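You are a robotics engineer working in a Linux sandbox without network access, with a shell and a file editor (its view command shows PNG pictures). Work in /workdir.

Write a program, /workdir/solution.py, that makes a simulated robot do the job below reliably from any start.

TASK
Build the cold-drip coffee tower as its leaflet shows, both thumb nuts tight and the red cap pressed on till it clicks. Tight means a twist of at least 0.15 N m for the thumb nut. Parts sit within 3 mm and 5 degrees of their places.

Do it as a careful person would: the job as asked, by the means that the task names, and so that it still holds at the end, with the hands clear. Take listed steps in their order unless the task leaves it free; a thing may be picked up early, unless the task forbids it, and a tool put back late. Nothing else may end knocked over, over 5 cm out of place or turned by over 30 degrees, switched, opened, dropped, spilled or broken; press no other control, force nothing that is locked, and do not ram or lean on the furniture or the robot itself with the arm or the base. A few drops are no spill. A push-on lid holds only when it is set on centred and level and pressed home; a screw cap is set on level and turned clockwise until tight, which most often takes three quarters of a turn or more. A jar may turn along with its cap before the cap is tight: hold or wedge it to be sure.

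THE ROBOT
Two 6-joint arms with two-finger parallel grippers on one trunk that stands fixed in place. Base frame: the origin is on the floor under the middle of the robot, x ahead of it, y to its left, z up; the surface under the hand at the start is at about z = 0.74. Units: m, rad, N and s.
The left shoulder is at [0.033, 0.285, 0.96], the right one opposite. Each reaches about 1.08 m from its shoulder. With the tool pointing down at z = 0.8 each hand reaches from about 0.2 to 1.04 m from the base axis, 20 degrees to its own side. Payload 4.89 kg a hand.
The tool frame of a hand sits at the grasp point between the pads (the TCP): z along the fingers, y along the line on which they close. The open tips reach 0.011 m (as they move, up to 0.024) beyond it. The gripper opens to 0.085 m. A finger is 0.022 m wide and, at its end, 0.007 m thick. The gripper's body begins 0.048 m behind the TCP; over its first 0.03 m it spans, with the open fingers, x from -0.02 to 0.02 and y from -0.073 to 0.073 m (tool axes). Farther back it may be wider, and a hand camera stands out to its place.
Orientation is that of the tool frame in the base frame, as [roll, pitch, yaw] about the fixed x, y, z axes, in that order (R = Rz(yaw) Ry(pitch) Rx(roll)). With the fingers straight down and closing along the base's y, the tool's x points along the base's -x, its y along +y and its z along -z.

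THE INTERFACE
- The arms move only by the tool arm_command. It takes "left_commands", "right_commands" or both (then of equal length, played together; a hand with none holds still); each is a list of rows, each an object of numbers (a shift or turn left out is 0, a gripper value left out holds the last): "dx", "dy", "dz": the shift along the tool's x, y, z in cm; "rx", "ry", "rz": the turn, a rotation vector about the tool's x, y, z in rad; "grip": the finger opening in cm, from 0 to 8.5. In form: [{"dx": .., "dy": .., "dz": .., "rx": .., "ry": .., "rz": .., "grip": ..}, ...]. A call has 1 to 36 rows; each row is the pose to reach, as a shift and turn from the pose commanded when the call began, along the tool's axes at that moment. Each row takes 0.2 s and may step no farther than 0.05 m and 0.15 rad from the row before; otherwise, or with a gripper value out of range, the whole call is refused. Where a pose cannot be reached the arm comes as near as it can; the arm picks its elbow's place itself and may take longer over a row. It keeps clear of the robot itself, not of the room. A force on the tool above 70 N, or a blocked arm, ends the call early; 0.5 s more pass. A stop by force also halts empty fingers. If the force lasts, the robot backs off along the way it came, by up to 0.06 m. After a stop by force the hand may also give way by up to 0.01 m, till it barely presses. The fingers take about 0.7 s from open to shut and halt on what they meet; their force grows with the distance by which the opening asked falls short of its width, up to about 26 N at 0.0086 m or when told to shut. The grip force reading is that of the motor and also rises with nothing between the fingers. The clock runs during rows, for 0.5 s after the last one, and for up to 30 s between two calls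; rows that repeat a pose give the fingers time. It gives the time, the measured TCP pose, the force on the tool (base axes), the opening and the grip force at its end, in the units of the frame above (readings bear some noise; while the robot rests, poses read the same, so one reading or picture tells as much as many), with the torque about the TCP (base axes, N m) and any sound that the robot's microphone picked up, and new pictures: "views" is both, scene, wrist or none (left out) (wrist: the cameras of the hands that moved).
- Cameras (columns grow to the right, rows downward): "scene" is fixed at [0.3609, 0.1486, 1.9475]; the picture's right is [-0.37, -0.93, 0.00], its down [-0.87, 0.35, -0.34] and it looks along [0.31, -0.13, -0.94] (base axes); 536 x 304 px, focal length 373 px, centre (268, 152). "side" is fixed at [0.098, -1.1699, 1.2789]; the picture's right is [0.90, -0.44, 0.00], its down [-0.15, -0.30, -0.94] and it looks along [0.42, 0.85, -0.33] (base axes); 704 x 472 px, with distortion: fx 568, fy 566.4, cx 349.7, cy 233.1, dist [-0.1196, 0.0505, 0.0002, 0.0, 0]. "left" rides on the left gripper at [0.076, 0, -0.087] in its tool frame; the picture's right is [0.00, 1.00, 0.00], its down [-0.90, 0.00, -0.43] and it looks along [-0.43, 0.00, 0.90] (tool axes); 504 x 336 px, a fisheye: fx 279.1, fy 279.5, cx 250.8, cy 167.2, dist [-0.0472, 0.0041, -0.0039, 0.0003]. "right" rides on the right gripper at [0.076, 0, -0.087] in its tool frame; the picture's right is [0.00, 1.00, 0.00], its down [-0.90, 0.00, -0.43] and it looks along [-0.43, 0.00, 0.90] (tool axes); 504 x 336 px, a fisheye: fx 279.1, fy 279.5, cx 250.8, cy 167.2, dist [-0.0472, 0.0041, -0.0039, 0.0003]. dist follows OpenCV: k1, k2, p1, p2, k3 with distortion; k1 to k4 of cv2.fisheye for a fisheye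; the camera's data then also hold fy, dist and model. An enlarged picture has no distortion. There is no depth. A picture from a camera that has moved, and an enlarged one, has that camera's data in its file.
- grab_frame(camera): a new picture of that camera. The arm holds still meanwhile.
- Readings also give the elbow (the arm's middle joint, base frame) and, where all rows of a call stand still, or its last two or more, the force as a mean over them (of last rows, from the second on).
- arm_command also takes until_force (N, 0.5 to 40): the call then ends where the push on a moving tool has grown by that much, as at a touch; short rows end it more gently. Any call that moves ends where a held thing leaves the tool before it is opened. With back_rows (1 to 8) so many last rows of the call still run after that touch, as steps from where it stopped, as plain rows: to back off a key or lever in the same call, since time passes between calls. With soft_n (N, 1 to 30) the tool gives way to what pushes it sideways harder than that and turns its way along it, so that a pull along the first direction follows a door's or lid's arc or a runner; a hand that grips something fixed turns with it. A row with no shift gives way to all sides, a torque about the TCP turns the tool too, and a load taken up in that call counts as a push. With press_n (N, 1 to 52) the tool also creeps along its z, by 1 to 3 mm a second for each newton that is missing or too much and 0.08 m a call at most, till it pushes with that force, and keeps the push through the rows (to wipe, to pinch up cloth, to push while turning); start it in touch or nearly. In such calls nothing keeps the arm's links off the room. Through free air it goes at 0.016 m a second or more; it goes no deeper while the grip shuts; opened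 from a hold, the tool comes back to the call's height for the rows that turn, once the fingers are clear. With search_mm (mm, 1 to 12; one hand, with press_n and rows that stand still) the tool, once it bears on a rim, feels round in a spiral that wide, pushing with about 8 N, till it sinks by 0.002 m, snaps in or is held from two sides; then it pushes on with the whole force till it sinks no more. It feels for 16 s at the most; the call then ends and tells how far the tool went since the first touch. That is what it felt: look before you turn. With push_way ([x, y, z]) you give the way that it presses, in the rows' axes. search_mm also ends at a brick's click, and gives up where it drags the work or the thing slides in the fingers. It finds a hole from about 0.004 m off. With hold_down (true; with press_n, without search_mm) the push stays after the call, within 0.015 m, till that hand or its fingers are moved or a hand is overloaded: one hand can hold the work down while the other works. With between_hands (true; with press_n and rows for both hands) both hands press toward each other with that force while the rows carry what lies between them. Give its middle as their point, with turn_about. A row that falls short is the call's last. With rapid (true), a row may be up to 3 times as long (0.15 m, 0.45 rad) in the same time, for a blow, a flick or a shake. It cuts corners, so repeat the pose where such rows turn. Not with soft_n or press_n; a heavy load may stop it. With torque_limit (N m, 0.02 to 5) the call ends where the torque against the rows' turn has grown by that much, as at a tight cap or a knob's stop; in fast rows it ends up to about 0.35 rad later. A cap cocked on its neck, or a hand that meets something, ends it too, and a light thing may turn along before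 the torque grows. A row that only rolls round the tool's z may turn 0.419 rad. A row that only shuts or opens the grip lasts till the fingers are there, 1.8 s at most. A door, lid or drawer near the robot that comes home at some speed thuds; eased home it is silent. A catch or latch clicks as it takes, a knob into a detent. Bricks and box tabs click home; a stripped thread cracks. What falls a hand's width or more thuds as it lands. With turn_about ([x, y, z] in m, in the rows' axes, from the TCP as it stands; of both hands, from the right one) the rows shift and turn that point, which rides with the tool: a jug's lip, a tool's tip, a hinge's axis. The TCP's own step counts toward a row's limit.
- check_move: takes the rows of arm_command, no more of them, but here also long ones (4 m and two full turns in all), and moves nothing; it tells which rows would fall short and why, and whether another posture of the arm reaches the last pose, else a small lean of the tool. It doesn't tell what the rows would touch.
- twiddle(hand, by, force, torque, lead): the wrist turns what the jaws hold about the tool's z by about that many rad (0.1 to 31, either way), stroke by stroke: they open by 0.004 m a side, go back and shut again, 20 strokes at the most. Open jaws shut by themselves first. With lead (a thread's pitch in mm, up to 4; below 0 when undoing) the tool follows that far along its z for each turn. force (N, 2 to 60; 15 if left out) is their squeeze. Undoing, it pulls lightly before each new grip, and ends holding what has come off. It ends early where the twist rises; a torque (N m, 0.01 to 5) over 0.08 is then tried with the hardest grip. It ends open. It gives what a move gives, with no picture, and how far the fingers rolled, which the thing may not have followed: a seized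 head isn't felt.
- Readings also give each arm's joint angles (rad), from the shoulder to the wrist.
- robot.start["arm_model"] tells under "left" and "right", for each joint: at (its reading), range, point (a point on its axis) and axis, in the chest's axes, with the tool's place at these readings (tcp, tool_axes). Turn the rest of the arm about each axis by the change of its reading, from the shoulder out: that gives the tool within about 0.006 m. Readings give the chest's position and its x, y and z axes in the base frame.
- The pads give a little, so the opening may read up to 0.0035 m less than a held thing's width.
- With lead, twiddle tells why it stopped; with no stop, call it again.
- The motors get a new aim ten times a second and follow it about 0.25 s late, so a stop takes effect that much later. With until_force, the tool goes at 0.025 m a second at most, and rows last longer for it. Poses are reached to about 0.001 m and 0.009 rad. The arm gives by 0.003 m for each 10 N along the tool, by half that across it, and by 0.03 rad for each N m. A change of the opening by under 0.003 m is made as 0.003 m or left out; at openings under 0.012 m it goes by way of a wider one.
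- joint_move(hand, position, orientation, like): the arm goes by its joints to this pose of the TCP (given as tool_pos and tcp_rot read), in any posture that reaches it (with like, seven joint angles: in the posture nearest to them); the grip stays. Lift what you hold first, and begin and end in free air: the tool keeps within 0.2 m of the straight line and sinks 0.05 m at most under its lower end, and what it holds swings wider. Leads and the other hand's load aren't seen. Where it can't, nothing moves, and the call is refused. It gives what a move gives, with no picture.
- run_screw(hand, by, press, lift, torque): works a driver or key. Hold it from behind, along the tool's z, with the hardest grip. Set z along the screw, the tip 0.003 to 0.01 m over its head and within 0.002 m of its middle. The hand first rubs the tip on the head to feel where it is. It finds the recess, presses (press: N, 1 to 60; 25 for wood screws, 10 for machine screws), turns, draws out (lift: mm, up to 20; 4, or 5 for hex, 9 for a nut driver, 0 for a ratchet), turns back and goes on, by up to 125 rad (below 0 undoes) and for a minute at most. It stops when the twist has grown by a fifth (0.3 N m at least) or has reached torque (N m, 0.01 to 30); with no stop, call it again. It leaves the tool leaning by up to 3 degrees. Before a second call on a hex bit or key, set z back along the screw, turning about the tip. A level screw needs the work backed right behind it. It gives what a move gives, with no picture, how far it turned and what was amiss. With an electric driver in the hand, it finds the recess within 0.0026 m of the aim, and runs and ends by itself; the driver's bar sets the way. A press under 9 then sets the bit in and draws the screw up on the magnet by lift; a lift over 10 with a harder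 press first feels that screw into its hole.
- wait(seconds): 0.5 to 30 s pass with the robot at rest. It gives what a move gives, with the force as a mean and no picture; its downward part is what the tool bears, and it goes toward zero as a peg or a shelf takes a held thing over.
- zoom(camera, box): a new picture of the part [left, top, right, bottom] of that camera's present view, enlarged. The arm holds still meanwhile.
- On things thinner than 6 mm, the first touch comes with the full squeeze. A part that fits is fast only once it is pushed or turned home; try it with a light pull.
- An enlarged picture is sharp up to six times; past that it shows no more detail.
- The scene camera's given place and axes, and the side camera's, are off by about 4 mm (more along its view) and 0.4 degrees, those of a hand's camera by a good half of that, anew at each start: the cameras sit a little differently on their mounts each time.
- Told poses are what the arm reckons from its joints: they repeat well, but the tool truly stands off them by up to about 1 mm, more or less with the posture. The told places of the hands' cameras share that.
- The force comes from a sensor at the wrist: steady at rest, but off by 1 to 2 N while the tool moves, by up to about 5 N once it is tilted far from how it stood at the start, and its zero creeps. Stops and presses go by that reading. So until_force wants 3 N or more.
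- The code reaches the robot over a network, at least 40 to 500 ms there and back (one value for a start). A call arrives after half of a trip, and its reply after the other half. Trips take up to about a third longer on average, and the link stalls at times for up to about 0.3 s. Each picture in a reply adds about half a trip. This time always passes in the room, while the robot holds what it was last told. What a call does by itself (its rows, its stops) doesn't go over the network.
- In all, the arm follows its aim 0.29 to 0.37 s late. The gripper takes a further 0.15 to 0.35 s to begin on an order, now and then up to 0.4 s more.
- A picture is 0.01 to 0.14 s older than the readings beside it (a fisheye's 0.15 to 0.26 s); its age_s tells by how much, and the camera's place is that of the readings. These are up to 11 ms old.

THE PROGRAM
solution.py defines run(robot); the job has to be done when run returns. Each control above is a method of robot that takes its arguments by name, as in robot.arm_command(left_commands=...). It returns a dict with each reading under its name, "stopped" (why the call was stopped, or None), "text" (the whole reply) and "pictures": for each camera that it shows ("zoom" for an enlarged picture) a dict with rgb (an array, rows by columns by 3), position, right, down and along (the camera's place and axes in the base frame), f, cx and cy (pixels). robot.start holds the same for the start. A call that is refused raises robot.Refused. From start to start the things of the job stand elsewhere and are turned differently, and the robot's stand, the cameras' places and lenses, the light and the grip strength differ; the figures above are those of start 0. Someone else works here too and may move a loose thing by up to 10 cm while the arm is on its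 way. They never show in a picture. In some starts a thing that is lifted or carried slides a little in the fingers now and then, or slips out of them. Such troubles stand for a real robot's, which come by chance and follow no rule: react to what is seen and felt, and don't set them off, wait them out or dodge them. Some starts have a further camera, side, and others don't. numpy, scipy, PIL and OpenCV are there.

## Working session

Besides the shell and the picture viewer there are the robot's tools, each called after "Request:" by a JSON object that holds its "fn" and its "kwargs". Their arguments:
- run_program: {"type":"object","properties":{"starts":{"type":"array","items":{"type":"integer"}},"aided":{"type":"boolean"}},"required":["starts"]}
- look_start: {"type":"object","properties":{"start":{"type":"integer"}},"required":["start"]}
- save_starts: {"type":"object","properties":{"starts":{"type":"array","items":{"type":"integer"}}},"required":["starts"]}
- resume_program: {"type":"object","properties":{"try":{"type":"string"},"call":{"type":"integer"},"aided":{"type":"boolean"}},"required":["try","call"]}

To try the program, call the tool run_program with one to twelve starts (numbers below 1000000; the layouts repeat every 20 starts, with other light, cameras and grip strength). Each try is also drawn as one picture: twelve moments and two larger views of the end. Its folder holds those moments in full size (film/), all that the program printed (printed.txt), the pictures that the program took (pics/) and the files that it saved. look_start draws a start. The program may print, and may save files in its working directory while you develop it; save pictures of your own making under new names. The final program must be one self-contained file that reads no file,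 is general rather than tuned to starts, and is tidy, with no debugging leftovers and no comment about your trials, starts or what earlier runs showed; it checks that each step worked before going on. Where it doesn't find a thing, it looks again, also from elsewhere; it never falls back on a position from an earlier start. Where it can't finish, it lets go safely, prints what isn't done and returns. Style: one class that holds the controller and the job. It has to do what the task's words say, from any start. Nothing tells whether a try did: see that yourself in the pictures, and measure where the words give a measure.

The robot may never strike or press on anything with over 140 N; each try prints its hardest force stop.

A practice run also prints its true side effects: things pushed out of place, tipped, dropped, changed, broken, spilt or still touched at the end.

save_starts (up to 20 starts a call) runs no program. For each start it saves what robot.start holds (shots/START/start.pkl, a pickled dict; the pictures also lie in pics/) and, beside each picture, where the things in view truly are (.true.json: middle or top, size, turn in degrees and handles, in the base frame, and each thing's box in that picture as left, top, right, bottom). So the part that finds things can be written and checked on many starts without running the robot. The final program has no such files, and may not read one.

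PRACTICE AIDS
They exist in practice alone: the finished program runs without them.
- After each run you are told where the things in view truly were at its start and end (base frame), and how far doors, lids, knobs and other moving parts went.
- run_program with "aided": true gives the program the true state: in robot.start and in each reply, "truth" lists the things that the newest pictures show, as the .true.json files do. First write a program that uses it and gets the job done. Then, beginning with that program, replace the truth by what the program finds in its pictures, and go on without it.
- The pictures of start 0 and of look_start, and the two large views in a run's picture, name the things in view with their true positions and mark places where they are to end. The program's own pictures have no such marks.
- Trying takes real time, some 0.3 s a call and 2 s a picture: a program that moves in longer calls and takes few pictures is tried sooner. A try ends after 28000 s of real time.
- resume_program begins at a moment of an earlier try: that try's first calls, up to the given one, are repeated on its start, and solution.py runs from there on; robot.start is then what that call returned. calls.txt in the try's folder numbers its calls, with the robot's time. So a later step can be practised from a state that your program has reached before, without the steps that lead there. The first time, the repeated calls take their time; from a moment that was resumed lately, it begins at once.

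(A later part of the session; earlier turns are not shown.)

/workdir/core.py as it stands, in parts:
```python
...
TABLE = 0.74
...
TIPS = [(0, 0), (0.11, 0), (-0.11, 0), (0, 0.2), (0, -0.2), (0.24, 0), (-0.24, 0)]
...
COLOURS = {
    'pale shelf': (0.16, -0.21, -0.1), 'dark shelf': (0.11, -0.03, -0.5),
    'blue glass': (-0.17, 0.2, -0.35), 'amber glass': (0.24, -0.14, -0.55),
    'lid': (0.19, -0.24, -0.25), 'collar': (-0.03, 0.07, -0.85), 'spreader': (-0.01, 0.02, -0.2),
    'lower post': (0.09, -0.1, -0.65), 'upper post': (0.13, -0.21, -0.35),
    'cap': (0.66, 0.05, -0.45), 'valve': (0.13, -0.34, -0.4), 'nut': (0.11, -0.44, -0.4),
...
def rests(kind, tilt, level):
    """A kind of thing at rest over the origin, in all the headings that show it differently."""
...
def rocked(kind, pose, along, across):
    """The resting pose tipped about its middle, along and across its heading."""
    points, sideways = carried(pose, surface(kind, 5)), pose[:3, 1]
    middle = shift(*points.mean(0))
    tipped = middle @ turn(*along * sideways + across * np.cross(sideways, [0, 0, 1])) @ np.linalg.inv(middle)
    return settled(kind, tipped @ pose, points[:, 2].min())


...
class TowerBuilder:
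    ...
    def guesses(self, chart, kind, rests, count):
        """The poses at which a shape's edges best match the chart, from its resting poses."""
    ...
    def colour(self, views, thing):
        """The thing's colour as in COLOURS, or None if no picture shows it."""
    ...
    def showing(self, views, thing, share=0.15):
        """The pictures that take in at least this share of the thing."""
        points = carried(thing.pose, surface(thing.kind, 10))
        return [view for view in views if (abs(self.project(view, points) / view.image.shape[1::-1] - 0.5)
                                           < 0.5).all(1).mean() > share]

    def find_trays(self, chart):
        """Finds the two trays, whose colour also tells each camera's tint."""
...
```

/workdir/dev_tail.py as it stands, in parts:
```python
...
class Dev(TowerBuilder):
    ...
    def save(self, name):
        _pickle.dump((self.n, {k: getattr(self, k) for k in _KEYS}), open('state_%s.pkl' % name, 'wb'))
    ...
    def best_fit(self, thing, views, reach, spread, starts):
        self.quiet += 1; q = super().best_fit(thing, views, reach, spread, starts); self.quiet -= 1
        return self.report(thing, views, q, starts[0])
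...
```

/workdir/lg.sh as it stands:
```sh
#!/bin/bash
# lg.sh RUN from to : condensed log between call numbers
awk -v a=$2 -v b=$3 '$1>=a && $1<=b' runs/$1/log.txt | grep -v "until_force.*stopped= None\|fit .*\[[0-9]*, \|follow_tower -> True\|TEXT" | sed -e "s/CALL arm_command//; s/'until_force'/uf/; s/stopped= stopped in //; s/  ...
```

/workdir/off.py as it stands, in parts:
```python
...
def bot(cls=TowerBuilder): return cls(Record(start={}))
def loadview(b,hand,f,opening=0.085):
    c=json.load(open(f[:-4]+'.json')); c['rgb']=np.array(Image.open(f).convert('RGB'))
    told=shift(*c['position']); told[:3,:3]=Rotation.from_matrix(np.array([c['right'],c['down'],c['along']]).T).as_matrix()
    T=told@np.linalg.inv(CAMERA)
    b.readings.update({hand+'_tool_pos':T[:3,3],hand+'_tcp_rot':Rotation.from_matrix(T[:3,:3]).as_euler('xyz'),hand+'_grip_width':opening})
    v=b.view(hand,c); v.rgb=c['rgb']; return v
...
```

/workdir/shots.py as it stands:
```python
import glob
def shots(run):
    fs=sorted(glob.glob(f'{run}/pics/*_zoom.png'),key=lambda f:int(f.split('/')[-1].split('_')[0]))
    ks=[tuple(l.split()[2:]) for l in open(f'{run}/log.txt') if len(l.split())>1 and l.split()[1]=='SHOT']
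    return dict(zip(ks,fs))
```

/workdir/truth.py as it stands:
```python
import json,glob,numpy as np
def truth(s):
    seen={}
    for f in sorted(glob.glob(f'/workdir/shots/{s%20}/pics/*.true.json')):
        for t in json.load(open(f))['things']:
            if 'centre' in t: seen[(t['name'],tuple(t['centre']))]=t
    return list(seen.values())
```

```bash
cd /workdir && ./lg.sh 022_start27 0 160 190
```

```text
 0 0 === STEP 0 base 0
 47 86 solve_mount -> ('right', np.float64(0.13), '[1.3 -0.1 4.0|0.0 -0.0 -0.0]', '(606.7 23.2 740.0 t0.0)') 
 62 124 solve_mount -> ('left', np.float64(0.17), '[-1.4 2.1 2.5|-0.2 -0.0 -0.0]', '(606.8 22.5 740.0 t0.0)') 
 62 124 find_trays -> ['(622.9 365.2 740.0 t0.0)', '(620.4 -263.9 740.0 t0.0)'] 
 62 124 find -> ('pale shelf', 0, 0.749, ('0.56', '(568.4 -263.8 752.3 t0.0)')) 
 62 124 find -> ('dark shelf', 0, 0.749, ('0.61', '(680.9 -446.9 740.8 t4.0)')) 
 62 124 find -> ('blue glass', 0, 0.743, ('0.59', '(669.4 359.3 744.5 t0.0)')) 
 62 124 find -> ('amber glass', 0, 0.743, ('0.69', '(762.7 358.0 744.5 t0.1)')) 
 62 124 find -> ('lid', 0, 0.743, ('0.52', '(534.9 365.6 745.8 t0.0)')) 
 62 124 find -> ('collar', 0, 0.743, ('0.63', '(509.9 295.6 745.8 t0.0)')) 
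 62 124 find -> ('spreader', 0, 0.743, ('0.57', '(493.4 470.8 746.1 t2.3)')) 
 62 124 find -> ('lower post', 0, 0.743, ('0.46', '(740.3 -179.0 744.1 t0.2)')) 
 62 124 find -> ('lower post', 0, 0.743, ('0.18', '(740.2 -359.6 738.9 t0.1)')) 
 62 124 find -> ('upper post', 0, 0.743, ('0.51', '(739.9 -299.1 744.3 t0.1)')) 
 62 124 find -> ('upper post', 0, 0.743, ('0.15', '(989.3 -142.9 747.0 t13.1)')) 
 62 124 find -> ('cap', 0, 0.743, ('0.53', '(512.5 -318.5 743.7 t0.1)')) 
 62 124 find -> ('valve', 0, 0.743, ('0.51', '(674.7 270.2 745.7 t0.4)')) 
 62 124 find -> ('nut', 0, 0.743, ('0.58', '(648.1 -367.1 744.3 t2.6)')) 
 62 124 find -> ('nut', 0, 0.743, ('0.49', '(498.3 -183.8 744.6 t0.0)')) 
 62 124 find -> ('filter', 0, 0.743, ('0.46', '(624.8 437.3 745.4 t0.1)')) 
 62 124 find -> ('carafe', 0, 0.743, ('0.28', '(698.8 451.2 743.7 t0.1)')) 
 62 124 === STEP 1 carafe 0
 62 124 base_shift -> [0. 0. 0.] 
 62 124 plan -> total 0.0 left direct True cost 0.0 grip (0.0 0.0 88.4 t180.0) open 62 heading 15 
 64 146 fit carafe [64] q0.75 [0.7 -0.7 0.4|0.1 -0.1 -0.2] (699.4 450.5 744.0 t0.2) err [ 0.4 -0.7 0. ]
 64 146 fit carafe [64] q0.75 [0.1 0.1 0.0|0.1 -0.1 -0.1] (699.5 450.5 744.1 t0.2) err [ 0.5 -0.6 0.1]
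 67 151 fit carafe [67] q0.77 [0.1 0.0 0.1|-0.0 -0.0 -0.1] (699.6 450.5 744.2 t0.2) err [ 0.5 -0.6 0.2]
 70 156 fit carafe [70] q0.75 [0.4 0.0 -0.1|-0.0 0.0 0.0] (699.9 450.5 744.1 t0.2) err [ 0.9 -0.6 0.1]
 71 159 grip -> 48.0 asked 0.0 force 28.9 
 72 159 fit carafe [72] q0.71 [0.3 -1.3 0.1|-0.1 0.0 -0.0] (700.0 449.3 744.3 t0.2) err [ 0.9 -0.8 0.3]
 72 159 fit carafe [72] q0.71 [-0.0 -0.0 0.0|-0.0 0.0 -0.0] (700.0 449.2 744.3 t0.1) err [ 0.9 -0.8 0.3]
 72 159 inspect -> (True, '(0.4 -1.0 87.5 t179.8)', ([ 0. , -0.2])) 
 72 159 outlook -> [62.4 -31.8 64.0|0.0 0.0 0.0] 
 75 168 fit base [75] q0.88 [0.2 0.3 0.5|0.0 -0.0 0.1] (607.0 22.8 740.5 t0.0) err [ 1. -0.2 0.5]
 77 171 fit carafe [77] q0.77 [0.7 0.5 0.2|0.0 -0.1 0.0] (607.8 23.8 864.7 t0.1) err [ 0.8 -0.2 -0.3]
 77 171 inspect -> (True, '(0.0 -0.3 87.3 t179.8)', ([ 0.1, -0.2])) 
 80 178 {uf: 4.5} row 6 (left hand): TOUCH (607.5 23.2 849.8 t179.8) F [-0.7 0.1 0.7] w 48.0 
 80 178 place -> [0.2 -0.2 0.5|0.1 -0.0 -104.9] 
 81 179 grip -> 53.1 asked 53.0 force 0.1 
 83 181 fit carafe [83] q0.84 [0.1 0.2 -0.7|0.1 -0.0 0.1] (607.3 22.9 761.8 t0.1) err [ 0.3 -0.2 -0.2]
 83 181 verify -> [0.3 0.1 -0.2|0.2 0.1 -104.9] 
 83 181 === STEP 2 collar 0
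 83 181 plan -> total 0.1 left direct True cost 0.0 grip (0.0 0.0 31.0 t180.0) open 64 heading 30 
 86 187 fit collar [86] q0.90 [0.5 -1.1 -1.9|0.0 -0.0 0.0] (510.4 294.5 743.9 t0.1) err [ 0.4 -0.5 0.4]
 86 187 fit collar [86] q0.89 [0.0 0.0 -0.1|0.1 -0.0 0.0] (510.4 294.6 743.9 t0.1) err [ 0.4 -0.5 0.4]
 90 196 fit collar [90] q0.95 [-0.0 -0.1 0.6|0.0 -0.0 -0.0] (510.4 294.4 744.4 t0.2) err [ 0.4 -0.6 0.9]
 93 201 fit collar [93] q0.97 [0.4 0.0 -0.2|-0.0 0.0 0.0] (510.8 294.5 744.2 t0.2) err [ 0.8 -0.5 0.7]
 94 204 grip -> 47.7 asked 46.0 force 7.7 
 95 204 fit collar [95] q0.84 [3.3 1.1 -3.2|2.0 -1.8 -0.0] (513.7 295.5 741.4 t2.8) err [ 3.4 1.1 -3.1]
 95 204 inspect -> (True, '(-3.8 -0.9 34.1 t177.2)', ([ 2.7, -0.6])) 
 95 204 outlook -> [35.6 -18.2 27.8|0.0 0.0 0.0] 
 98 210 fit carafe [98] q0.98 [-0.2 0.3 0.0|0.0 0.0 0.2] (607.1 23.2 761.8 t0.1) err [ 0.1 0.1 -0.2]
 100 213 fit collar [100] q0.81 [0.7 0.5 -0.2|0.0 -0.1 0.7] (610.2 21.7 861.3 t2.7) err [ 2.8 -2.2 -3.2]
 100 213 inspect -> (True, '(-0.8 0.7 31.1 t179.8)', ([0.1, 0.2])) 
 103 220 {uf: 4.5} row 8 (left hand): TOUCH (606.3 22.4 864.4 t179.4) F [ 0. 0.2 -0.7] w 47.7 
 103 220 place -> [0.2 -0.1 -0.7|0.0 0.4 -104.8] 
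 104 221 grip -> 55.2 asked 55.0 force 0.1 
 106 223 fit collar [106] q0.91 [-0.5 -1.1 0.6|-0.1 -0.2 -0.2] (606.7 21.8 833.9 t0.2) err [-0.3 -1.2 0.4]
 106 223 verify -> [-0.3 -1.2 -0.1|0.1 0.2 -105.1] 
 106 223 === STEP 3 lower post 0
 106 223 plan -> total 0.1 right direct True cost 0.0 grip (0.0 0.0 110.7 t180.0) open 38 heading -1 
 106 223 plan -> total 0.3 right direct True cost 0.0 grip (0.0 0.0 110.7 t180.0) open 38 heading -90 
 110 234 fit lower post [110] q0.94 [0.4 -0.5 0.1|-0.1 0.1 0.6] (740.7 -179.5 744.3 t0.2) err [1. 0.4 0.3]
 110 234 fit lower post [110] q0.94 [-0.0 -0.0 -0.1|-0.0 0.1 -0.1] (740.7 -179.5 744.1 t0.3) err [1. 0.4 0.1]
 112 236 fit lower post [112] q0.94 [-0.0 0.0 -0.0|-0.0 -0.1 -0.1] (740.6 -179.5 744.1 t0.2) err [0.9 0.5 0.1]
 115 241 fit lower post [115] q0.96 [0.0 0.1 -0.1|-0.0 -0.0 0.1] (740.7 -179.4 743.9 t0.2) err [ 1. 0.5 -0.1]
 116 243 grip -> 24.0 asked 0.0 force 28.7 
 117 243 fit lower post [117] q0.95 [-0.0 0.3 0.4|-0.7 -0.1 0.8] (740.7 -179.1 744.4 t0.7) err [0.9 0.7 0.4]
 117 243 inspect -> (True, '(0.1 -0.5 110.2 t179.1)', ([0.1, 0.9])) 
 117 243 outlook -> [39.1 -8.4 19.6|0.0 0.0 0.0] 
 120 250 fit base [120] q0.96 [-0.4 0.8 0.5|0.0 0.0 0.1] (606.6 23.6 740.5 t0.0) err [0.6 0.6 0.5]
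 122 252 fit lower post [122] q1.00 [-0.6 -0.0 -0.4|-0.0 0.0 -0.4] (620.7 95.9 865.2 t0.1) err [ 0.9 -0. 0.2]
 122 252 inspect -> (True, '(0.6 -0.7 110.5 t179.1)', ([0.1, 0.9])) 
 125 261 {uf: 4.5} row 14 (right hand): TOUCH (622.5 94.2 872.7 t179.0) F [-0.5 -1. 1.3] w 24.0 
 125 261 place -> [-0.2 -0.6 0.2|-0.1 0.2 -90.0] 
 126 263 grip -> 29.1 asked 29.0 force 0.1 
 128 264 fit lower post [128] q1.00 [0.7 0.4 -0.4|-0.1 -0.0 0.1] (622.2 95.8 761.7 t0.2) err [ 1.4 0.8 -0.3]
 128 264 verify -> [0.5 -0.2 -0.3|-0.1 0.1 -89.9] 
 128 264 === STEP 4 lower post 0
 128 264 plan -> total 0.3 right direct True cost 0.0 grip (0.0 0.0 110.7 t180.0) open 38 heading -90 
 131 271 fit lower post [131] q0.68 [-0.0 -1.5 -1.6|-0.8 0.0 0.1] (740.1 -361.0 737.3 t0.9) err [ 0.2 -119.9 -6.7]
 131 271 fit lower post [131] q0.67 [-0.0 -0.1 -0.4|0.0 0.0 0.0] (740.1 -361.1 736.9 t0.9) err [ 0.2 -120. -7.1]
 134 275 fit lower post [134] q0.68 [-0.2 0.0 -0.3|-0.0 -0.0 -0.1] (740.0 -361.1 736.6 t0.9) err [ 0. -120. -7.4]
 137 282 fit lower post [137] q0.68 [0.1 -0.8 0.8|-0.1 0.0 -0.2] (740.1 -362.0 737.4 t1.0) err [ 0.2 -120.8 -6.6]
 138 284 grip -> 24.0 asked 0.0 force 28.5 
 139 284 fit lower post [139] q0.66 [-0.2 0.3 4.1|0.3 0.5 -0.4] (739.9 -360.9 741.0 t0.8) err [ 0.6 -120.1 -3. ]
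 139 284 fit lower post [139] q0.65 [-0.0 -0.0 -0.1|0.0 0.0 -0.0] (739.9 -360.9 740.9 t0.8) err [ 0.6 -120.2 -3.1]
 139 284 inspect -> (True, '(-0.7 -0.5 106.4 t179.3)', ([0.1, 0.6])) 
 139 284 outlook -> [39.2 -8.0 19.6|0.0 0.0 0.0] 
 142 292 fit base [142] q0.97 [0.0 -0.6 0.7|-0.0 0.0 -0.0] (606.7 22.9 740.7 t0.0) err [ 0.7 -0.1 0.7]
 144 295 fit lower post [144] q0.66 [1.7 0.9 0.2|0.2 -0.1 3.0] (594.0 -49.4 864.8 t0.5) err [ -27.6 -144.2 102.8]
 144 295 fit lower post [144] q0.66 [0.0 0.1 0.2|0.1 -0.0 0.1] (594.0 -49.3 865.0 t0.5) err [ -27.7 -144.2 103. ]
 144 295 inspect -> (True, '(-2.2 0.8 106.0 t179.6)', ([0.1, 0.4])) 
 147 302 {uf: 4.5} row 7 (right hand): TOUCH (590.8 -50.5 886.9 t179.5) F [ 0.6 -0.2 0.2] w 24.0 
 148 304 outlook -> [38.7 -10.2 19.6|0.0 0.0 0.0] 
 151 308 fit base [151] q0.98 [0.2 -0.2 0.6|-0.0 0.0 -0.0] (606.9 22.7 740.6 t0.0) err [ 0.9 -0.2 0.6]
 153 310 fit lower post [153] q0.67 [-1.3 0.3 4.3|0.4 1.2 -1.3] (589.8 -48.4 869.5 t1.4) err [ -29.6 -144.1 107.4]
 153 310 fit lower post [153] q0.67 [0.2 -0.2 -0.8|0.1 0.1 -1.5] (590.0 -48.6 868.7 t1.5) err [ -29.4 -144.5 106.7]
 153 310 inspect -> (True, '(-1.2 0.7 102.5 t178.8)', ([-1.2, 0.1])) 
 156 319 {uf: 4.5} row 14 (right hand): TOUCH (588.5 -50.1 865.3 t178.7) F [0.5 0.7 0.8] w 24.0 
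 156 319 place -> [0.3 -0.3 0.9|0.0 -0.1 -89.8] cpu 3
 157 321 grip -> 28.8 asked 29.0 force 0.1 
 159 323 fit lower post [159] q0.50 [0.8 0.8 -3.1|0.1 -0.0 1.8] (592.9 -49.2 759.8 t0.1) err [ -28.2 -144.3 -2.2]
 159 323 verify -> [1.1 0.5 -2.2|0.2 -0.1 -88.0] 
 159 323 === STEP 5 dark shelf 0
 159 323 plan -> total 3.2 right direct True cost 1.0 grip (0.0 0.0 24.8 t180.0) open 72 heading 7 
```

```bash
cd /workdir && ./lg.sh 022_start27 266 352 220; ls runs/022_start27 | grep -v "ov_\|state_"
```

```text
 266 546 fit spreader [266] q0.77 [-0.1 1.3 -1.7|3.5 -0.1 0.0] (606.5 20.9 938.3 t3.4) err [ 0.5 -0.7 0.3]
 266 546 verify -> [-0.0 1.0 -2.7|2.5 3.0 -105.1] 
 266 546 === STEP 9 upper post 0
 266 546 plan -> total 0.1 right direct True cost 0.0 grip (0.0 0.0 102.7 t180.0) open 38 heading -0 
 266 546 plan -> total 29.2 right direct True cost 3.0 grip (-11.8 0.0 105.2 t151.4) open 38 heading 7 
 270 558 fit upper post [270] q0.94 [2.8 3.3 -0.6|-0.1 0.2 0.7] (742.7 -295.8 743.7 t0.3) err [1.1 0.2 0.2]
 270 558 fit upper post [270] q0.93 [0.0 0.0 -0.0|0.0 0.0 0.0] (742.7 -295.8 743.7 t0.3) err [1.1 0.2 0.2]
 272 560 fit upper post [272] q0.92 [-0.0 -0.2 -0.0|-0.0 -0.0 -0.1] (742.7 -295.9 743.7 t0.3) err [1.1 0. 0.2]
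 275 566 fit upper post [275] q0.94 [-0.2 -0.1 -0.1|0.0 0.2 -0.0] (742.6 -296.0 743.6 t0.5) err [ 1.1 -0. 0.1]
 276 568 grip -> 24.0 asked 0.0 force 28.9 
 277 568 fit upper post [277] q0.94 [-0.1 -0.1 -0.1|-0.7 0.3 -0.1] (742.6 -296.0 743.6 t0.9) err [ 1.2 0.8 -1. ]
 277 568 inspect -> (True, '(0.0 -0.6 102.6 t179.0)', ([-0.5, 0.9])) 
 277 568 outlook -> [93.1 -19.1 40.0|0.0 0.0 0.0] 
 280 575 fit lower post [280] q0.93 [-0.2 -0.8 1.4|-0.2 0.1 -0.7] (621.4 95.4 762.7 t0.4) err [0.8 0.6 0.7]
 282 578 fit upper post [282] q0.86 [0.9 -0.3 -0.8|-0.3 -0.3 0.7] (623.1 95.7 923.7 t0.7) err [ 1.7 0.3 -1.8]
 282 578 inspect -> (True, '(-0.9 -0.8 103.5 t178.9)', ([-0.2, 1.1])) 
 285 586 {uf: 4.5} row 14 (right hand): TOUCH (620.3 95.0 985.7 t178.8) F [ 0.2 -0.7 0.2] w 24.0 
 285 586 place -> [0.1 0.2 0.2|0.2 -0.2 -89.9] 
 286 588 grip -> 29.1 asked 29.0 force 0.1 
 288 590 fit upper post [288] q0.72 [0.3 0.3 0.6|2.1 0.0 0.5] (622.6 96.3 882.8 t2.1) err [1.4 1. 0.3]
 288 590 verify -> [0.5 0.4 0.8|1.8 1.5 -89.4] 
 288 590 === STEP 10 upper post 0
 288 590 plan -> total 29.2 right direct True cost 3.0 grip (-11.8 0.0 105.2 t151.4) open 38 heading 7 
 291 597 fit upper post [291] q0.33 [3.8 -1.9 -1.4|0.0 -0.0 2.7] (993.1 -144.8 745.6 t13.1) err [399.6 -81.1 -18.5]
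 291 597 TROUBLE it is not where it was seen ['fetch', 'pick', 'reach_for', 'look_again']
 291 597 === STEP 10 upper post 1
 306 618 find -> ('pale shelf', 0.0, 0.743, ('0.61', '(621.3 -249.8 751.9 t0.1)')) 
 306 618 find -> ('pale shelf', 0.0, 0.758, ('0.67', '(621.5 -249.8 752.6 t0.1)')) 
 311 637 TRUTH [([0.621, 0.093, 0.944], 2), ([0.591, -0.05, 0.824], 0)]
 311 637 examine -> (True, ['(621.5 -249.8 752.6 t0.1)', '(621.3 -249.8 751.9 t0.1)'], '(621.5 -250.2 752.0 t0.2)') 
 311 637 find -> ('upper post', 0.0, 0.743, ('0.11', '(945.7 -118.1 741.8 t0.2)')) 
 311 637 find -> ('upper post', 0.0, 0.758, None) 
 311 637 find -> ('upper post', np.float64(1.57), 0.743, None) 
 311 637 find -> ('upper post', np.float64(1.57), 0.758, ('0.15', '(964.5 -65.2 769.5 t89.9)')) 
 312 650 travel -> [-23.6 -6.6 148.7|0.5 0.3 -2.3] 
 314 655 travel -> [-22.1 -7.6 148.9|-0.7 -0.4 3.6] 
 315 655 TRUTH [([0.621, 0.093, 0.944], 2), ([0.591, -0.05, 0.824], 0)]
 315 655 examine -> (True, ['(964.5 -65.2 769.5 t89.9)'], '(963.7 -63.0 766.6 t93.5)') 
 315 655 find -> ('cap', 0.0, 0.743, ('0.53', '(601.6 -328.5 743.7 t0.3)')) 
 315 655 find -> ('cap', 0.0, 0.758, ('0.21', '(603.3 -327.8 746.2 t4.9)')) 
 315 655 find -> ('cap', np.float64(1.57), 0.743, ('0.20', '(610.2 -323.5 755.0 t90.5)')) 
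 315 655 find -> ('cap', np.float64(1.57), 0.758, None) 
 315 655 find -> ('cap', 3.14, 0.743, ('0.18', '(601.7 -328.5 759.5 t180.0)')) 
 315 655 find -> ('cap', 3.14, 0.758, ('0.12', '(603.6 -332.3 775.8 t166.6)')) 
 319 671 TRUTH [([0.621, 0.093, 0.944], 2), ([0.591, -0.05, 0.824], 0)]
 319 671 examine -> (True, ['(601.6 -328.5 743.7 t0.3)', '(603.3 -327.8 746.2 t4.9)', '(610.2 -323.5 755.0 t90.5)', '(601.7 -328.5 759.5 t180.0)', '(603.6 -332.3 775.8 t166.6)'], '(601.1 -329.1 744.5 t1.7)') 
 319 671 find -> ('nut', 0.0, 0.743, ('0.49', '(540.6 -218.9 743.9 t9.2)')) 
 319 671 find -> ('nut', 0.0, 0.758, ('0.26', '(737.9 -316.3 745.5 t6.3)')) 
 319 671 find -> ('nut', np.float64(1.57), 0.743, None) 
 319 671 find -> ('nut', np.float64(1.57), 0.758, None) 
 319 671 find -> ('nut', 3.14, 0.743, ('0.16', '(540.0 -221.1 763.7 t174.7)')) 
 319 671 find -> ('nut', 3.14, 0.758, ('0.14', '(549.9 -214.7 774.3 t166.5)')) 
 323 690 TRUTH [([0.621, 0.093, 0.944], 2), ([0.591, -0.05, 0.824], 0)]
 323 690 examine -> (True, ['(540.6 -218.9 743.9 t9.2)', '(540.0 -221.1 763.7 t174.7)', '(549.9 -214.7 774.3 t166.5)'], '(540.4 -221.9 745.1 t0.8)') 
 323 690 find -> ('nut', 0.0, 0.743, ('0.27', '(736.3 -316.6 744.2 t0.6)')) 
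 323 690 find -> ('nut', 0.0, 0.758, ('0.26', '(737.9 -316.3 745.5 t6.3)')) 
 323 690 find -> ('nut', np.float64(1.57), 0.743, None) 
 323 690 find -> ('nut', np.float64(1.57), 0.758, None) 
 323 690 find -> ('nut', 3.14, 0.743, ('0.10', '(736.8 -316.8 762.8 t174.5)')) 
 323 690 find -> ('nut', 3.14, 0.758, None) 
 327 709 TRUTH [([0.621, 0.093, 0.944], 2), ([0.591, -0.05, 0.824], 0)]
 327 709 examine -> (True, ['(736.3 -316.6 744.2 t0.6)', '(737.9 -316.3 745.5 t6.3)', '(736.8 -316.8 762.8 t174.5)'], '(735.8 -317.1 745.2 t0.5)') 
 327 709 TRUTH [([0.621, 0.093, 0.944], 2), ([0.591, -0.05, 0.824], 0)]
 327 709 search -> [('upper post', '(963.7 -63.0 766.6 t93.5)')] cpu 39
 327 709 plan -> total 206.4 right direct True cost 1.5 grip (16.8 0.0 104.3 t137.0) open 38 heading -40 
 327 709 TROUBLE it is out of reach ['fetch']
 327 709 === STEP 10 upper post 2
 343 732 find -> ('upper post', 0.0, 0.743, ('0.14', '(978.2 -140.4 747.8 t12.7)')) 
 343 732 find -> ('upper post', 0.0, 0.758, ('0.13', '(981.0 -136.3 761.7 t11.4)')) 
 343 732 find -> ('upper post', np.float64(1.57), 0.743, None) 
 343 732 find -> ('upper post', np.float64(1.57), 0.758, ('0.11', '(990.6 -161.8 770.2 t89.5)')) 
 348 753 TRUTH [([0.621, 0.093, 0.944], 2), ([0.591, -0.05, 0.824], 0)]
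 348 753 examine -> (False, ['(978.2 -140.4 747.8 t12.7)', '(981.0 -136.3 761.7 t11.4)'], False) 
 349 759 travel -> [-20.8 -8.3 147.3|0.6 -0.4 -4.0] 
 351 764 travel -> [-21.8 -7.3 146.3|-0.5 -0.5 3.8] 
 352 764 TRUTH [([0.621, 0.093, 0.944], 2), ([0.591, -0.05, 0.824], 0)]
 352 764 examine -> (True, ['(990.6 -161.8 770.2 t89.5)'], '(990.9 -160.5 768.8 t91.5)') 
 352 764 TRUTH [([0.621, 0.093, 0.944], 2), ([0.591, -0.05, 0.824], 0)]
 352 764 search -> [('upper post', '(990.9 -160.5 768.8 t91.5)')] cpu 9
 352 764 plan -> total 207.3 right direct True cost 1.5 grip (16.8 0.0 104.3 t137.0) open 38 heading 24 
 352 764 TROUBLE it is out of reach ['fetch']
 352 764 === STEP 10 upper post 3
calls.txt
film
film.png
fits.pkl
log.txt
pics
printed.txt
solution.py
```

```bash
cd /workdir && cat runs/022_start27/printed.txt | cut -c1-400; ls runs/022_start27/pics | head -50; sed -n 285,296p runs/022_start27/calls.txt | cut -c1-200
```

```text
Not done: upper post, pale shelf, nut, nut, blue glass, valve, lid, cap
steps 10 real 1233 [upper post:is not where it was s@291] [upper post:is out of reach@327] examine@10/348 [upper post:is out of reach@352] examine@10/373 [upper post:is out of reach@377] [upper post:is out of reach@398] [upper post:is out of reach@419] [upper post:is out of reach@440] [upper post:is out of reach@461] [upper post:is out of reach@482] [upper post:is out of reach@503]
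000_left.json
000_left.png
000_right.json
000_right.png
000_scene.json
000_scene.png
000_side.json
000_side.png
008_zoom.json
008_zoom.png
009_zoom.json
009_zoom.png
011_zoom.json
011_zoom.png
012_zoom.json
012_zoom.png
015_zoom.json
015_zoom.png
016_zoom.json
016_zoom.png
018_zoom.json
018_zoom.png
019_zoom.json
019_zoom.png
022_zoom.json
022_zoom.png
023_zoom.json
023_zoom.png
027_zoom.json
027_zoom.png
028_zoom.json
028_zoom.png
031_zoom.json
031_zoom.png
032_zoom.json
032_zoom.png
035_zoom.json
035_zoom.png
036_zoom.json
036_zoom.png
038_zoom.json
038_zoom.png
039_zoom.json
039_zoom.png
042_zoom.json
042_zoom.png
043_zoom.json
043_zoom.png
047_zoom.json
047_zoom.png
285 586.1 s arm_command
286 588.1 s arm_command
287 589.8 s arm_command
288 590.2 s zoom
289 593.4 s arm_command
290 597.1 s arm_command
291 597.5 s zoom
292 602.4 s arm_command
293 602.8 s zoom
294 603.4 s zoom
295 606.1 s arm_command
296 606.6 s zoom
```

View /workdir/runs/022_start27/film.png

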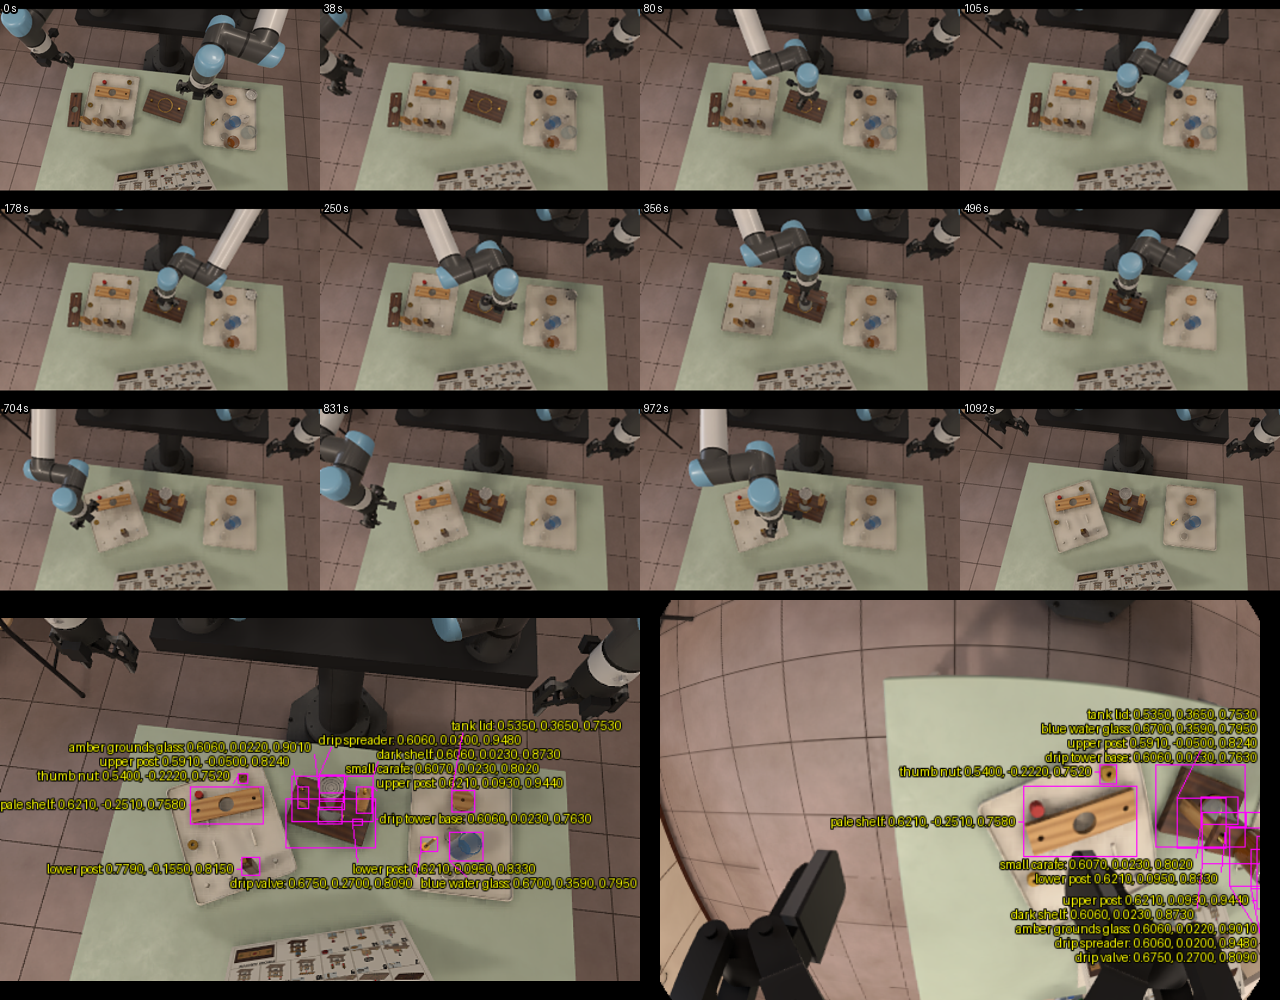

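```bash
cd /workdir && python - <<'E'
from PIL import Image
fs=['runs/022_start27/pics/%03d_zoom.png'%n for n in (27,28,31,32,35,36,38,39)]
import os
print([os.path.exists(f) for f in fs])
fs=sorted(__import__('glob').glob('runs/022_start27/pics/0[0-4]*_zoom.png'))
print(fs[:24])
fs=fs[10:18]
im=Image.new('RGB',(4*400,800))
for i,f in enumerate(fs):
    im.paste(Image.open(f).resize((400,400)),(i//2*400,i%2*400))
im.save('pics/a.png')
E
cat t12.py | head -50; cat off.py | head -40
```

```text
[True, True, True, True, True, True, True, True]
['runs/022_start27/pics/008_zoom.png', 'runs/022_start27/pics/009_zoom.png', 'runs/022_start27/pics/011_zoom.png', 'runs/022_start27/pics/012_zoom.png', 'runs/022_start27/pics/015_zoom.png', 'runs/022_start27/pics/016_zoom.png', 'runs/022_start27/pics/018_zoom.png', 'runs/022_start27/pics/019_zoom.png', 'runs/022_start27/pics/022_zoom.png', 'runs/022_start27/pics/023_zoom.png', 'runs/022_start27/pics/027_zoom.png', 'runs/022_start27/pics/028_zoom.png', 'runs/022_start27/pics/031_zoom.png', 'runs/022_start27/pics/032_zoom.png', 'runs/022_start27/pics/035_zoom.png', 'runs/022_start27/pics/036_zoom.png', 'runs/022_start27/pics/038_zoom.png', 'runs/022_start27/pics/039_zoom.png', 'runs/022_start27/pics/042_zoom.png', 'runs/022_start27/pics/043_zoom.png', 'runs/022_start27/pics/047_zoom.png']
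from off import *
def synth(s):
    b=bot(); T=true_things(s); base=[t for t in T if t.kind=='base'][0]; base.pose[2,3]=TABLE
    P=[t for t in T if 'post' in t.kind]; 
    xs=np.median([t.pose[0,3] for t in P]); ys=np.median([t.pose[1,3] for t in P])
    v=[t for t in T if t.kind=='valve'][0]; yaw=np.arctan2(v.pose[1,0],v.pose[0,0])+np.pi/2
    b.trays=[Record(kind='tray',pose=shift(*v.pose[:2,3],TABLE)@turn(z=yaw)@shift(-.055,.095)),Record(kind='tray',pose=shift(xs-.12,ys+.005,TABLE))]
    rt=b.trays[1].pose
    T+= [Record(kind='nut',pose=rt@shift(-.14,-.066,.004)),Record(kind='cap',pose=rt@shift(-.12,-.1,.004)@shift(0,0.1,0))]
    b.things=T; b.tower={0:base}; return b
if __name__=='__main__':
  for s in map(int,sys.argv[1:]):
    t0=time.time(); b=synth(s); way=b.base_shift(); out=[]
    if np.linalg.norm(way)>=.015: b.tower[0].pose=shift(*way)@b.tower[0].pose
    for st in STEPS[1:]:
        a=b.assigned(st); ps=[b.plan(a,p) for p in b.loose() if p.kind==st.kind]
        if not ps: out.append(st.kind+' missing'); p=Record(kind=st.kind,pose=b.seat(a)); b.things.append(p); b.tower[st.number]=p; continue
        p=min(ps,key=lambda p:p.total)
        if p.total>3 or a.hand!=st.hand: out.append('%s %.0f%s%s'%(st.kind,p.total,'' if a.hand==st.hand else ' OTHER','' if p.direct else ' detour'))
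        p.part.pose=b.seat(a); b.tower[st.number]=p.part
    print(s,round(time.time()-t0),b.tower[0].pose[:2,3],way[:2],' | '.join(out),flush=True)
import json,time,sys,numpy as np
from PIL import Image
from core import *
from shots import shots
from truth import truth
np.set_printoptions(precision=2,suppress=True,linewidth=200)
NAMES={'drip tower base':'base','small carafe':'carafe','drip collar':'collar','amber grounds glass':'amber glass','stone filter':'filter','drip spreader':'spreader','blue water glass':'blue glass','drip valve':'valve','tank lid':'lid','thumb nut':'nut'}
def bot(cls=TowerBuilder): return cls(Record(start={}))
def loadview(b,hand,f,opening=0.085):
    c=json.load(open(f[:-4]+'.json')); c['rgb']=np.array(Image.open(f).convert('RGB'))
    told=shift(*c['position']); told[:3,:3]=Rotation.from_matrix(np.array([c['right'],c['down'],c['along']]).T).as_matrix()
    T=told@np.linalg.inv(CAMERA)
    b.readings.update({hand+'_tool_pos':T[:3,3],hand+'_tcp_rot':Rotation.from_matrix(T[:3,:3]).as_euler('xyz'),hand+'_grip_width':opening})
    v=b.view(hand,c); v.rgb=c['rgb']; return v
def true_things(s):
    return [Record(kind=NAMES.get(t['name'],t['name']),pose=shift(*t['centre'][:2],t['centre'][2]-t['size'][2]/2)@turn(z=np.radians(t['yaw'])),tilt=t['tilt']) for t in truth(s)]
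def overlay(b,v,things,k=2,col=(0,255,0)):
    im=cv2.resize(v.rgb,None,fx=k,fy=k,interpolation=cv2.INTER_CUBIC)
    for t in things:
        eye=b.camera(v)[:3,3]; P,_=b.visible(t,eye,v.tool,v.opening,max(.8,7*np.linalg.norm(t.pose[:3,3]-eye)/v.lens[0,0]/MM))
        if len(P):
            for u in np.clip(b.project(v,P),-50,2000): cv2.circle(im,tuple(int(x) for x in((u+.5)*k-.5)*16),14,col,-1,cv2.LINE_AA,4)
    return im
```

View /workdir/pics/a.png

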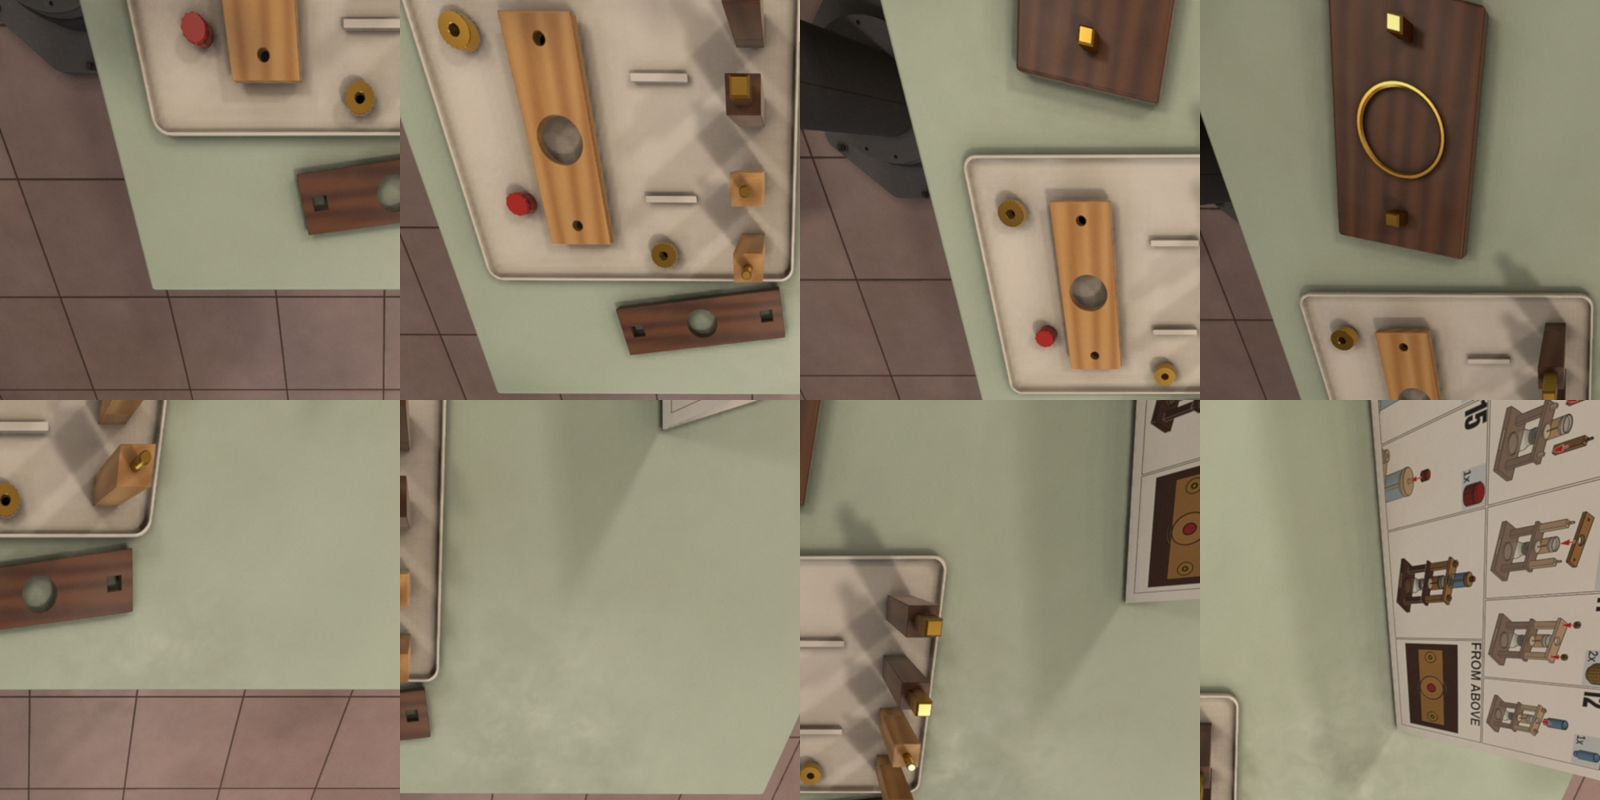

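```bash
cd /workdir && cat > stock.py <<'E'
"""stock.py RUN... : offline stock-taking from a run's survey pictures"""
from off import *
import pickle,glob
def load(run):
    b=bot(); n,st=pickle.load(open('runs/%s/state_01.pkl'%run,'rb'))
    b.mounts=st['mounts']
    fs=sorted(glob.glob('runs/%s/pics/*_zoom.png'%run))[:20]
    views=[loadview(b,'left' if i<10 else 'right',f) for i,f in enumerate(fs)]
    return b,st,views
if __name__=='__main__':
    b,st,views=load(sys.argv[1])
    chart=b.chart(views); b.things=[st['tower'][0]]; b.tower={0:st['tower'][0]}; b.find_trays(chart)
    b.things=[t for t in st['things'] if 'post' not in t.kind]
    for kind in ('lower post','upper post'):
        for match,pose in b.guesses(chart,kind,rests(kind,0,TABLE+.003),12):
            t=Record(kind=kind,pose=pose); c=b.colour(views,t)
            if c is None: continue
            unlike=np.sum(((c-COLOURS[kind])/[.06,.06,.2])**2)
            q=b.best_fit(t,b.showing(views,t),.007,(.004,.06),[rocked(kind,t.pose,*tip) for tip in TIPS])
            print(kind,'%.2f'%match,pose[:3,3]*1e3,c,'unlike %.1f'%unlike,'q %.2f'%q,t.pose[:3,3]*1e3)
E
python stock.py 022_start27; python - <<'E'
import sys; sys.path.insert(0,'/workdir')
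from truth import truth
for s in range(20):
    print(s,[(t['name'],t['centre'][:2]) for t in truth(s) if 'dark' in t['name']], [t['centre'][:2] for t in truth(s) if 'post' in t['name']][:1])
E
```

```text
lower post 0.39 [ 740. -240.  743.] [ 0.04 -0.31 -0.56] unlike 12.8 q 0.87 [ 740.34 -239.    744.  ]
lower post 0.38 [ 740. -180.  743.] [ 0.07 -0.05 -0.62] unlike 0.9 q 0.91 [ 740.31 -178.98  744.12]
lower post 0.29 [994. -56. 743.] [-0.06  0.03  0.02] unlike 22.2 q 0.47 [994.66 -69.88 747.6 ]
lower post 0.29 [976.  12. 743.] [-0.06  0.04  0.09] unlike 25.0 q 0.43 [988.18   7.71 741.33]
lower post 0.26 [1032. -122.  743.] [-0.05  0.03 -0.07] unlike 18.5 q 0.58 [1028.87 -133.85  744.67]
lower post 0.26 [ 740. -298.  743.] [ 0.12 -0.18 -0.27] unlike 5.7 q 0.75 [ 739.93 -299.75  741.78]
lower post 0.26 [ 944. -114.  743.] [ 0.1  -0.02 -0.33] unlike 4.3 q 0.46 [ 963.35 -112.08  747.14]
lower post 0.25 [1006.   12.  743.] [-0.04  0.03  0.09] unlike 23.0 q 0.48 [1000.08   10.5   743.15]
lower post 0.24 [1018.  -52.  743.] [-0.06  0.03  0.06] unlike 23.7 q 0.46 [1029.92  -56.46  745.53]
lower post 0.24 [ 740. -360.  743.] [ 0.11 -0.21 -0.35] unlike 5.8 q 0.79 [ 740.15 -359.57  738.85]
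lower post 0.24 [960.  72. 743.] [-0.06  0.03  0.05] unlike 23.4 q 0.41 [968.78  74.72 743.3 ]
lower post 0.23 [ 674. -440.  743.] [ 0.01 -0.01 -0.47] unlike 4.7 q 0.44 [ 680.33 -443.83  742.13]
upper post 0.47 [ 740. -300.  743.] [ 0.12 -0.19 -0.3 ] unlike 0.2 q 0.87 [ 739.94 -299.11  744.3 ]
upper post 0.35 [ 740. -360.  743.] [ 0.13 -0.22 -0.39] unlike 0.1 q 0.92 [ 740.17 -359.26  745.51]
upper post 0.34 [1010.   16.  743.] [-0.04  0.03 -0.07] unlike 25.8 q 0.55 [1012.16    3.13  742.42]
upper post 0.32 [1016. -120.  743.] [-0.01 -0.   -0.26] unlike 17.4 q 0.70 [1016.34 -128.9   744.21]
upper post 0.30 [ 652. -380.  743.] [-0.01 -0.07 -0.2 ] unlike 11.6 q 0.52 [ 651.4  -373.94  743.85]
upper post 0.30 [ 740. -238.  743.] [ 0.05 -0.32 -0.57] unlike 6.2 q 0.75 [ 740.09 -238.57  743.29]
upper post 0.30 [996. 210. 743.] [-0.03  0.03  0.06] unlike 26.7 q 0.40 [991.56 212.49 742.52]
upper post 0.30 [1002.  -52.  743.] [-0.06  0.04 -0.  ] unlike 29.3 q 0.47 [1002.49  -38.35  745.13]
upper post 0.29 [1024.  -58.  743.] [-0.03  0.   -0.06] unlike 21.2 q 0.55 [1022.5   -52.45  745.71]
upper post 0.28 [1040. -126.  743.] [-0.05  0.03 -0.08] unlike 27.0 q 0.66 [1036.61 -142.71  743.72]
upper post 0.27 [ 652. -322.  743.] [-0.03  0.    0.03] unlike 22.9 q 0.43 [ 650.38 -332.99  742.94]
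upper post 0.27 [946. -96. 743.] [ 0.01 -0.08 -0.3 ] unlike 8.3 q 0.44 [959.19 -91.85 742.42]
0 [('dark shelf', [0.71, -0.215])] [[0.79, -0.13]]
1 [('dark shelf', [0.715, -0.423])] [[0.792, -0.238]]
2 [('dark shelf', [0.71, -0.215])] [[0.79, -0.13]]
3 [('dark shelf', [0.81, -0.315])] [[0.89, -0.23]]
4 [('dark shelf', [0.81, -0.356])] [[0.89, -0.13]]
5 [('dark shelf', [0.827, -0.201])] [[0.89, -0.08]]
6 [('dark shelf', [0.621, -0.231])] [[0.84, -0.18]]
7 [('dark shelf', [0.68, -0.447])] [[0.74, -0.18]]
8 [('dark shelf', [0.71, -0.215])] [[0.79, -0.13]]
9 [('dark shelf', [0.758, -0.208])] [[0.84, -0.08]]
10 [('dark shelf', [0.81, -0.265])] [[0.89, -0.18]]
11 [('dark shelf', [0.762, -0.386])] [[0.84, -0.23]]
12 [('dark shelf', [0.81, -0.165])] [[0.89, -0.08]]
13 [('dark shelf', [0.66, -0.215])] [[0.74, -0.13]]
14 [('dark shelf', [0.81, -0.315])] [[0.89, -0.23]]
15 [('dark shelf', [0.86, -0.265])] [[0.94, -0.18]]
16 [('dark shelf', [0.798, -0.434])] [[0.89, -0.18]]
17 [('dark shelf', [0.76, -0.315])] [[0.84, -0.23]]
18 [('dark shelf', [0.706, -0.166])] [[0.786, -0.081]]
19 [('dark shelf', [0.71, -0.315])] [[0.79, -0.23]]
```

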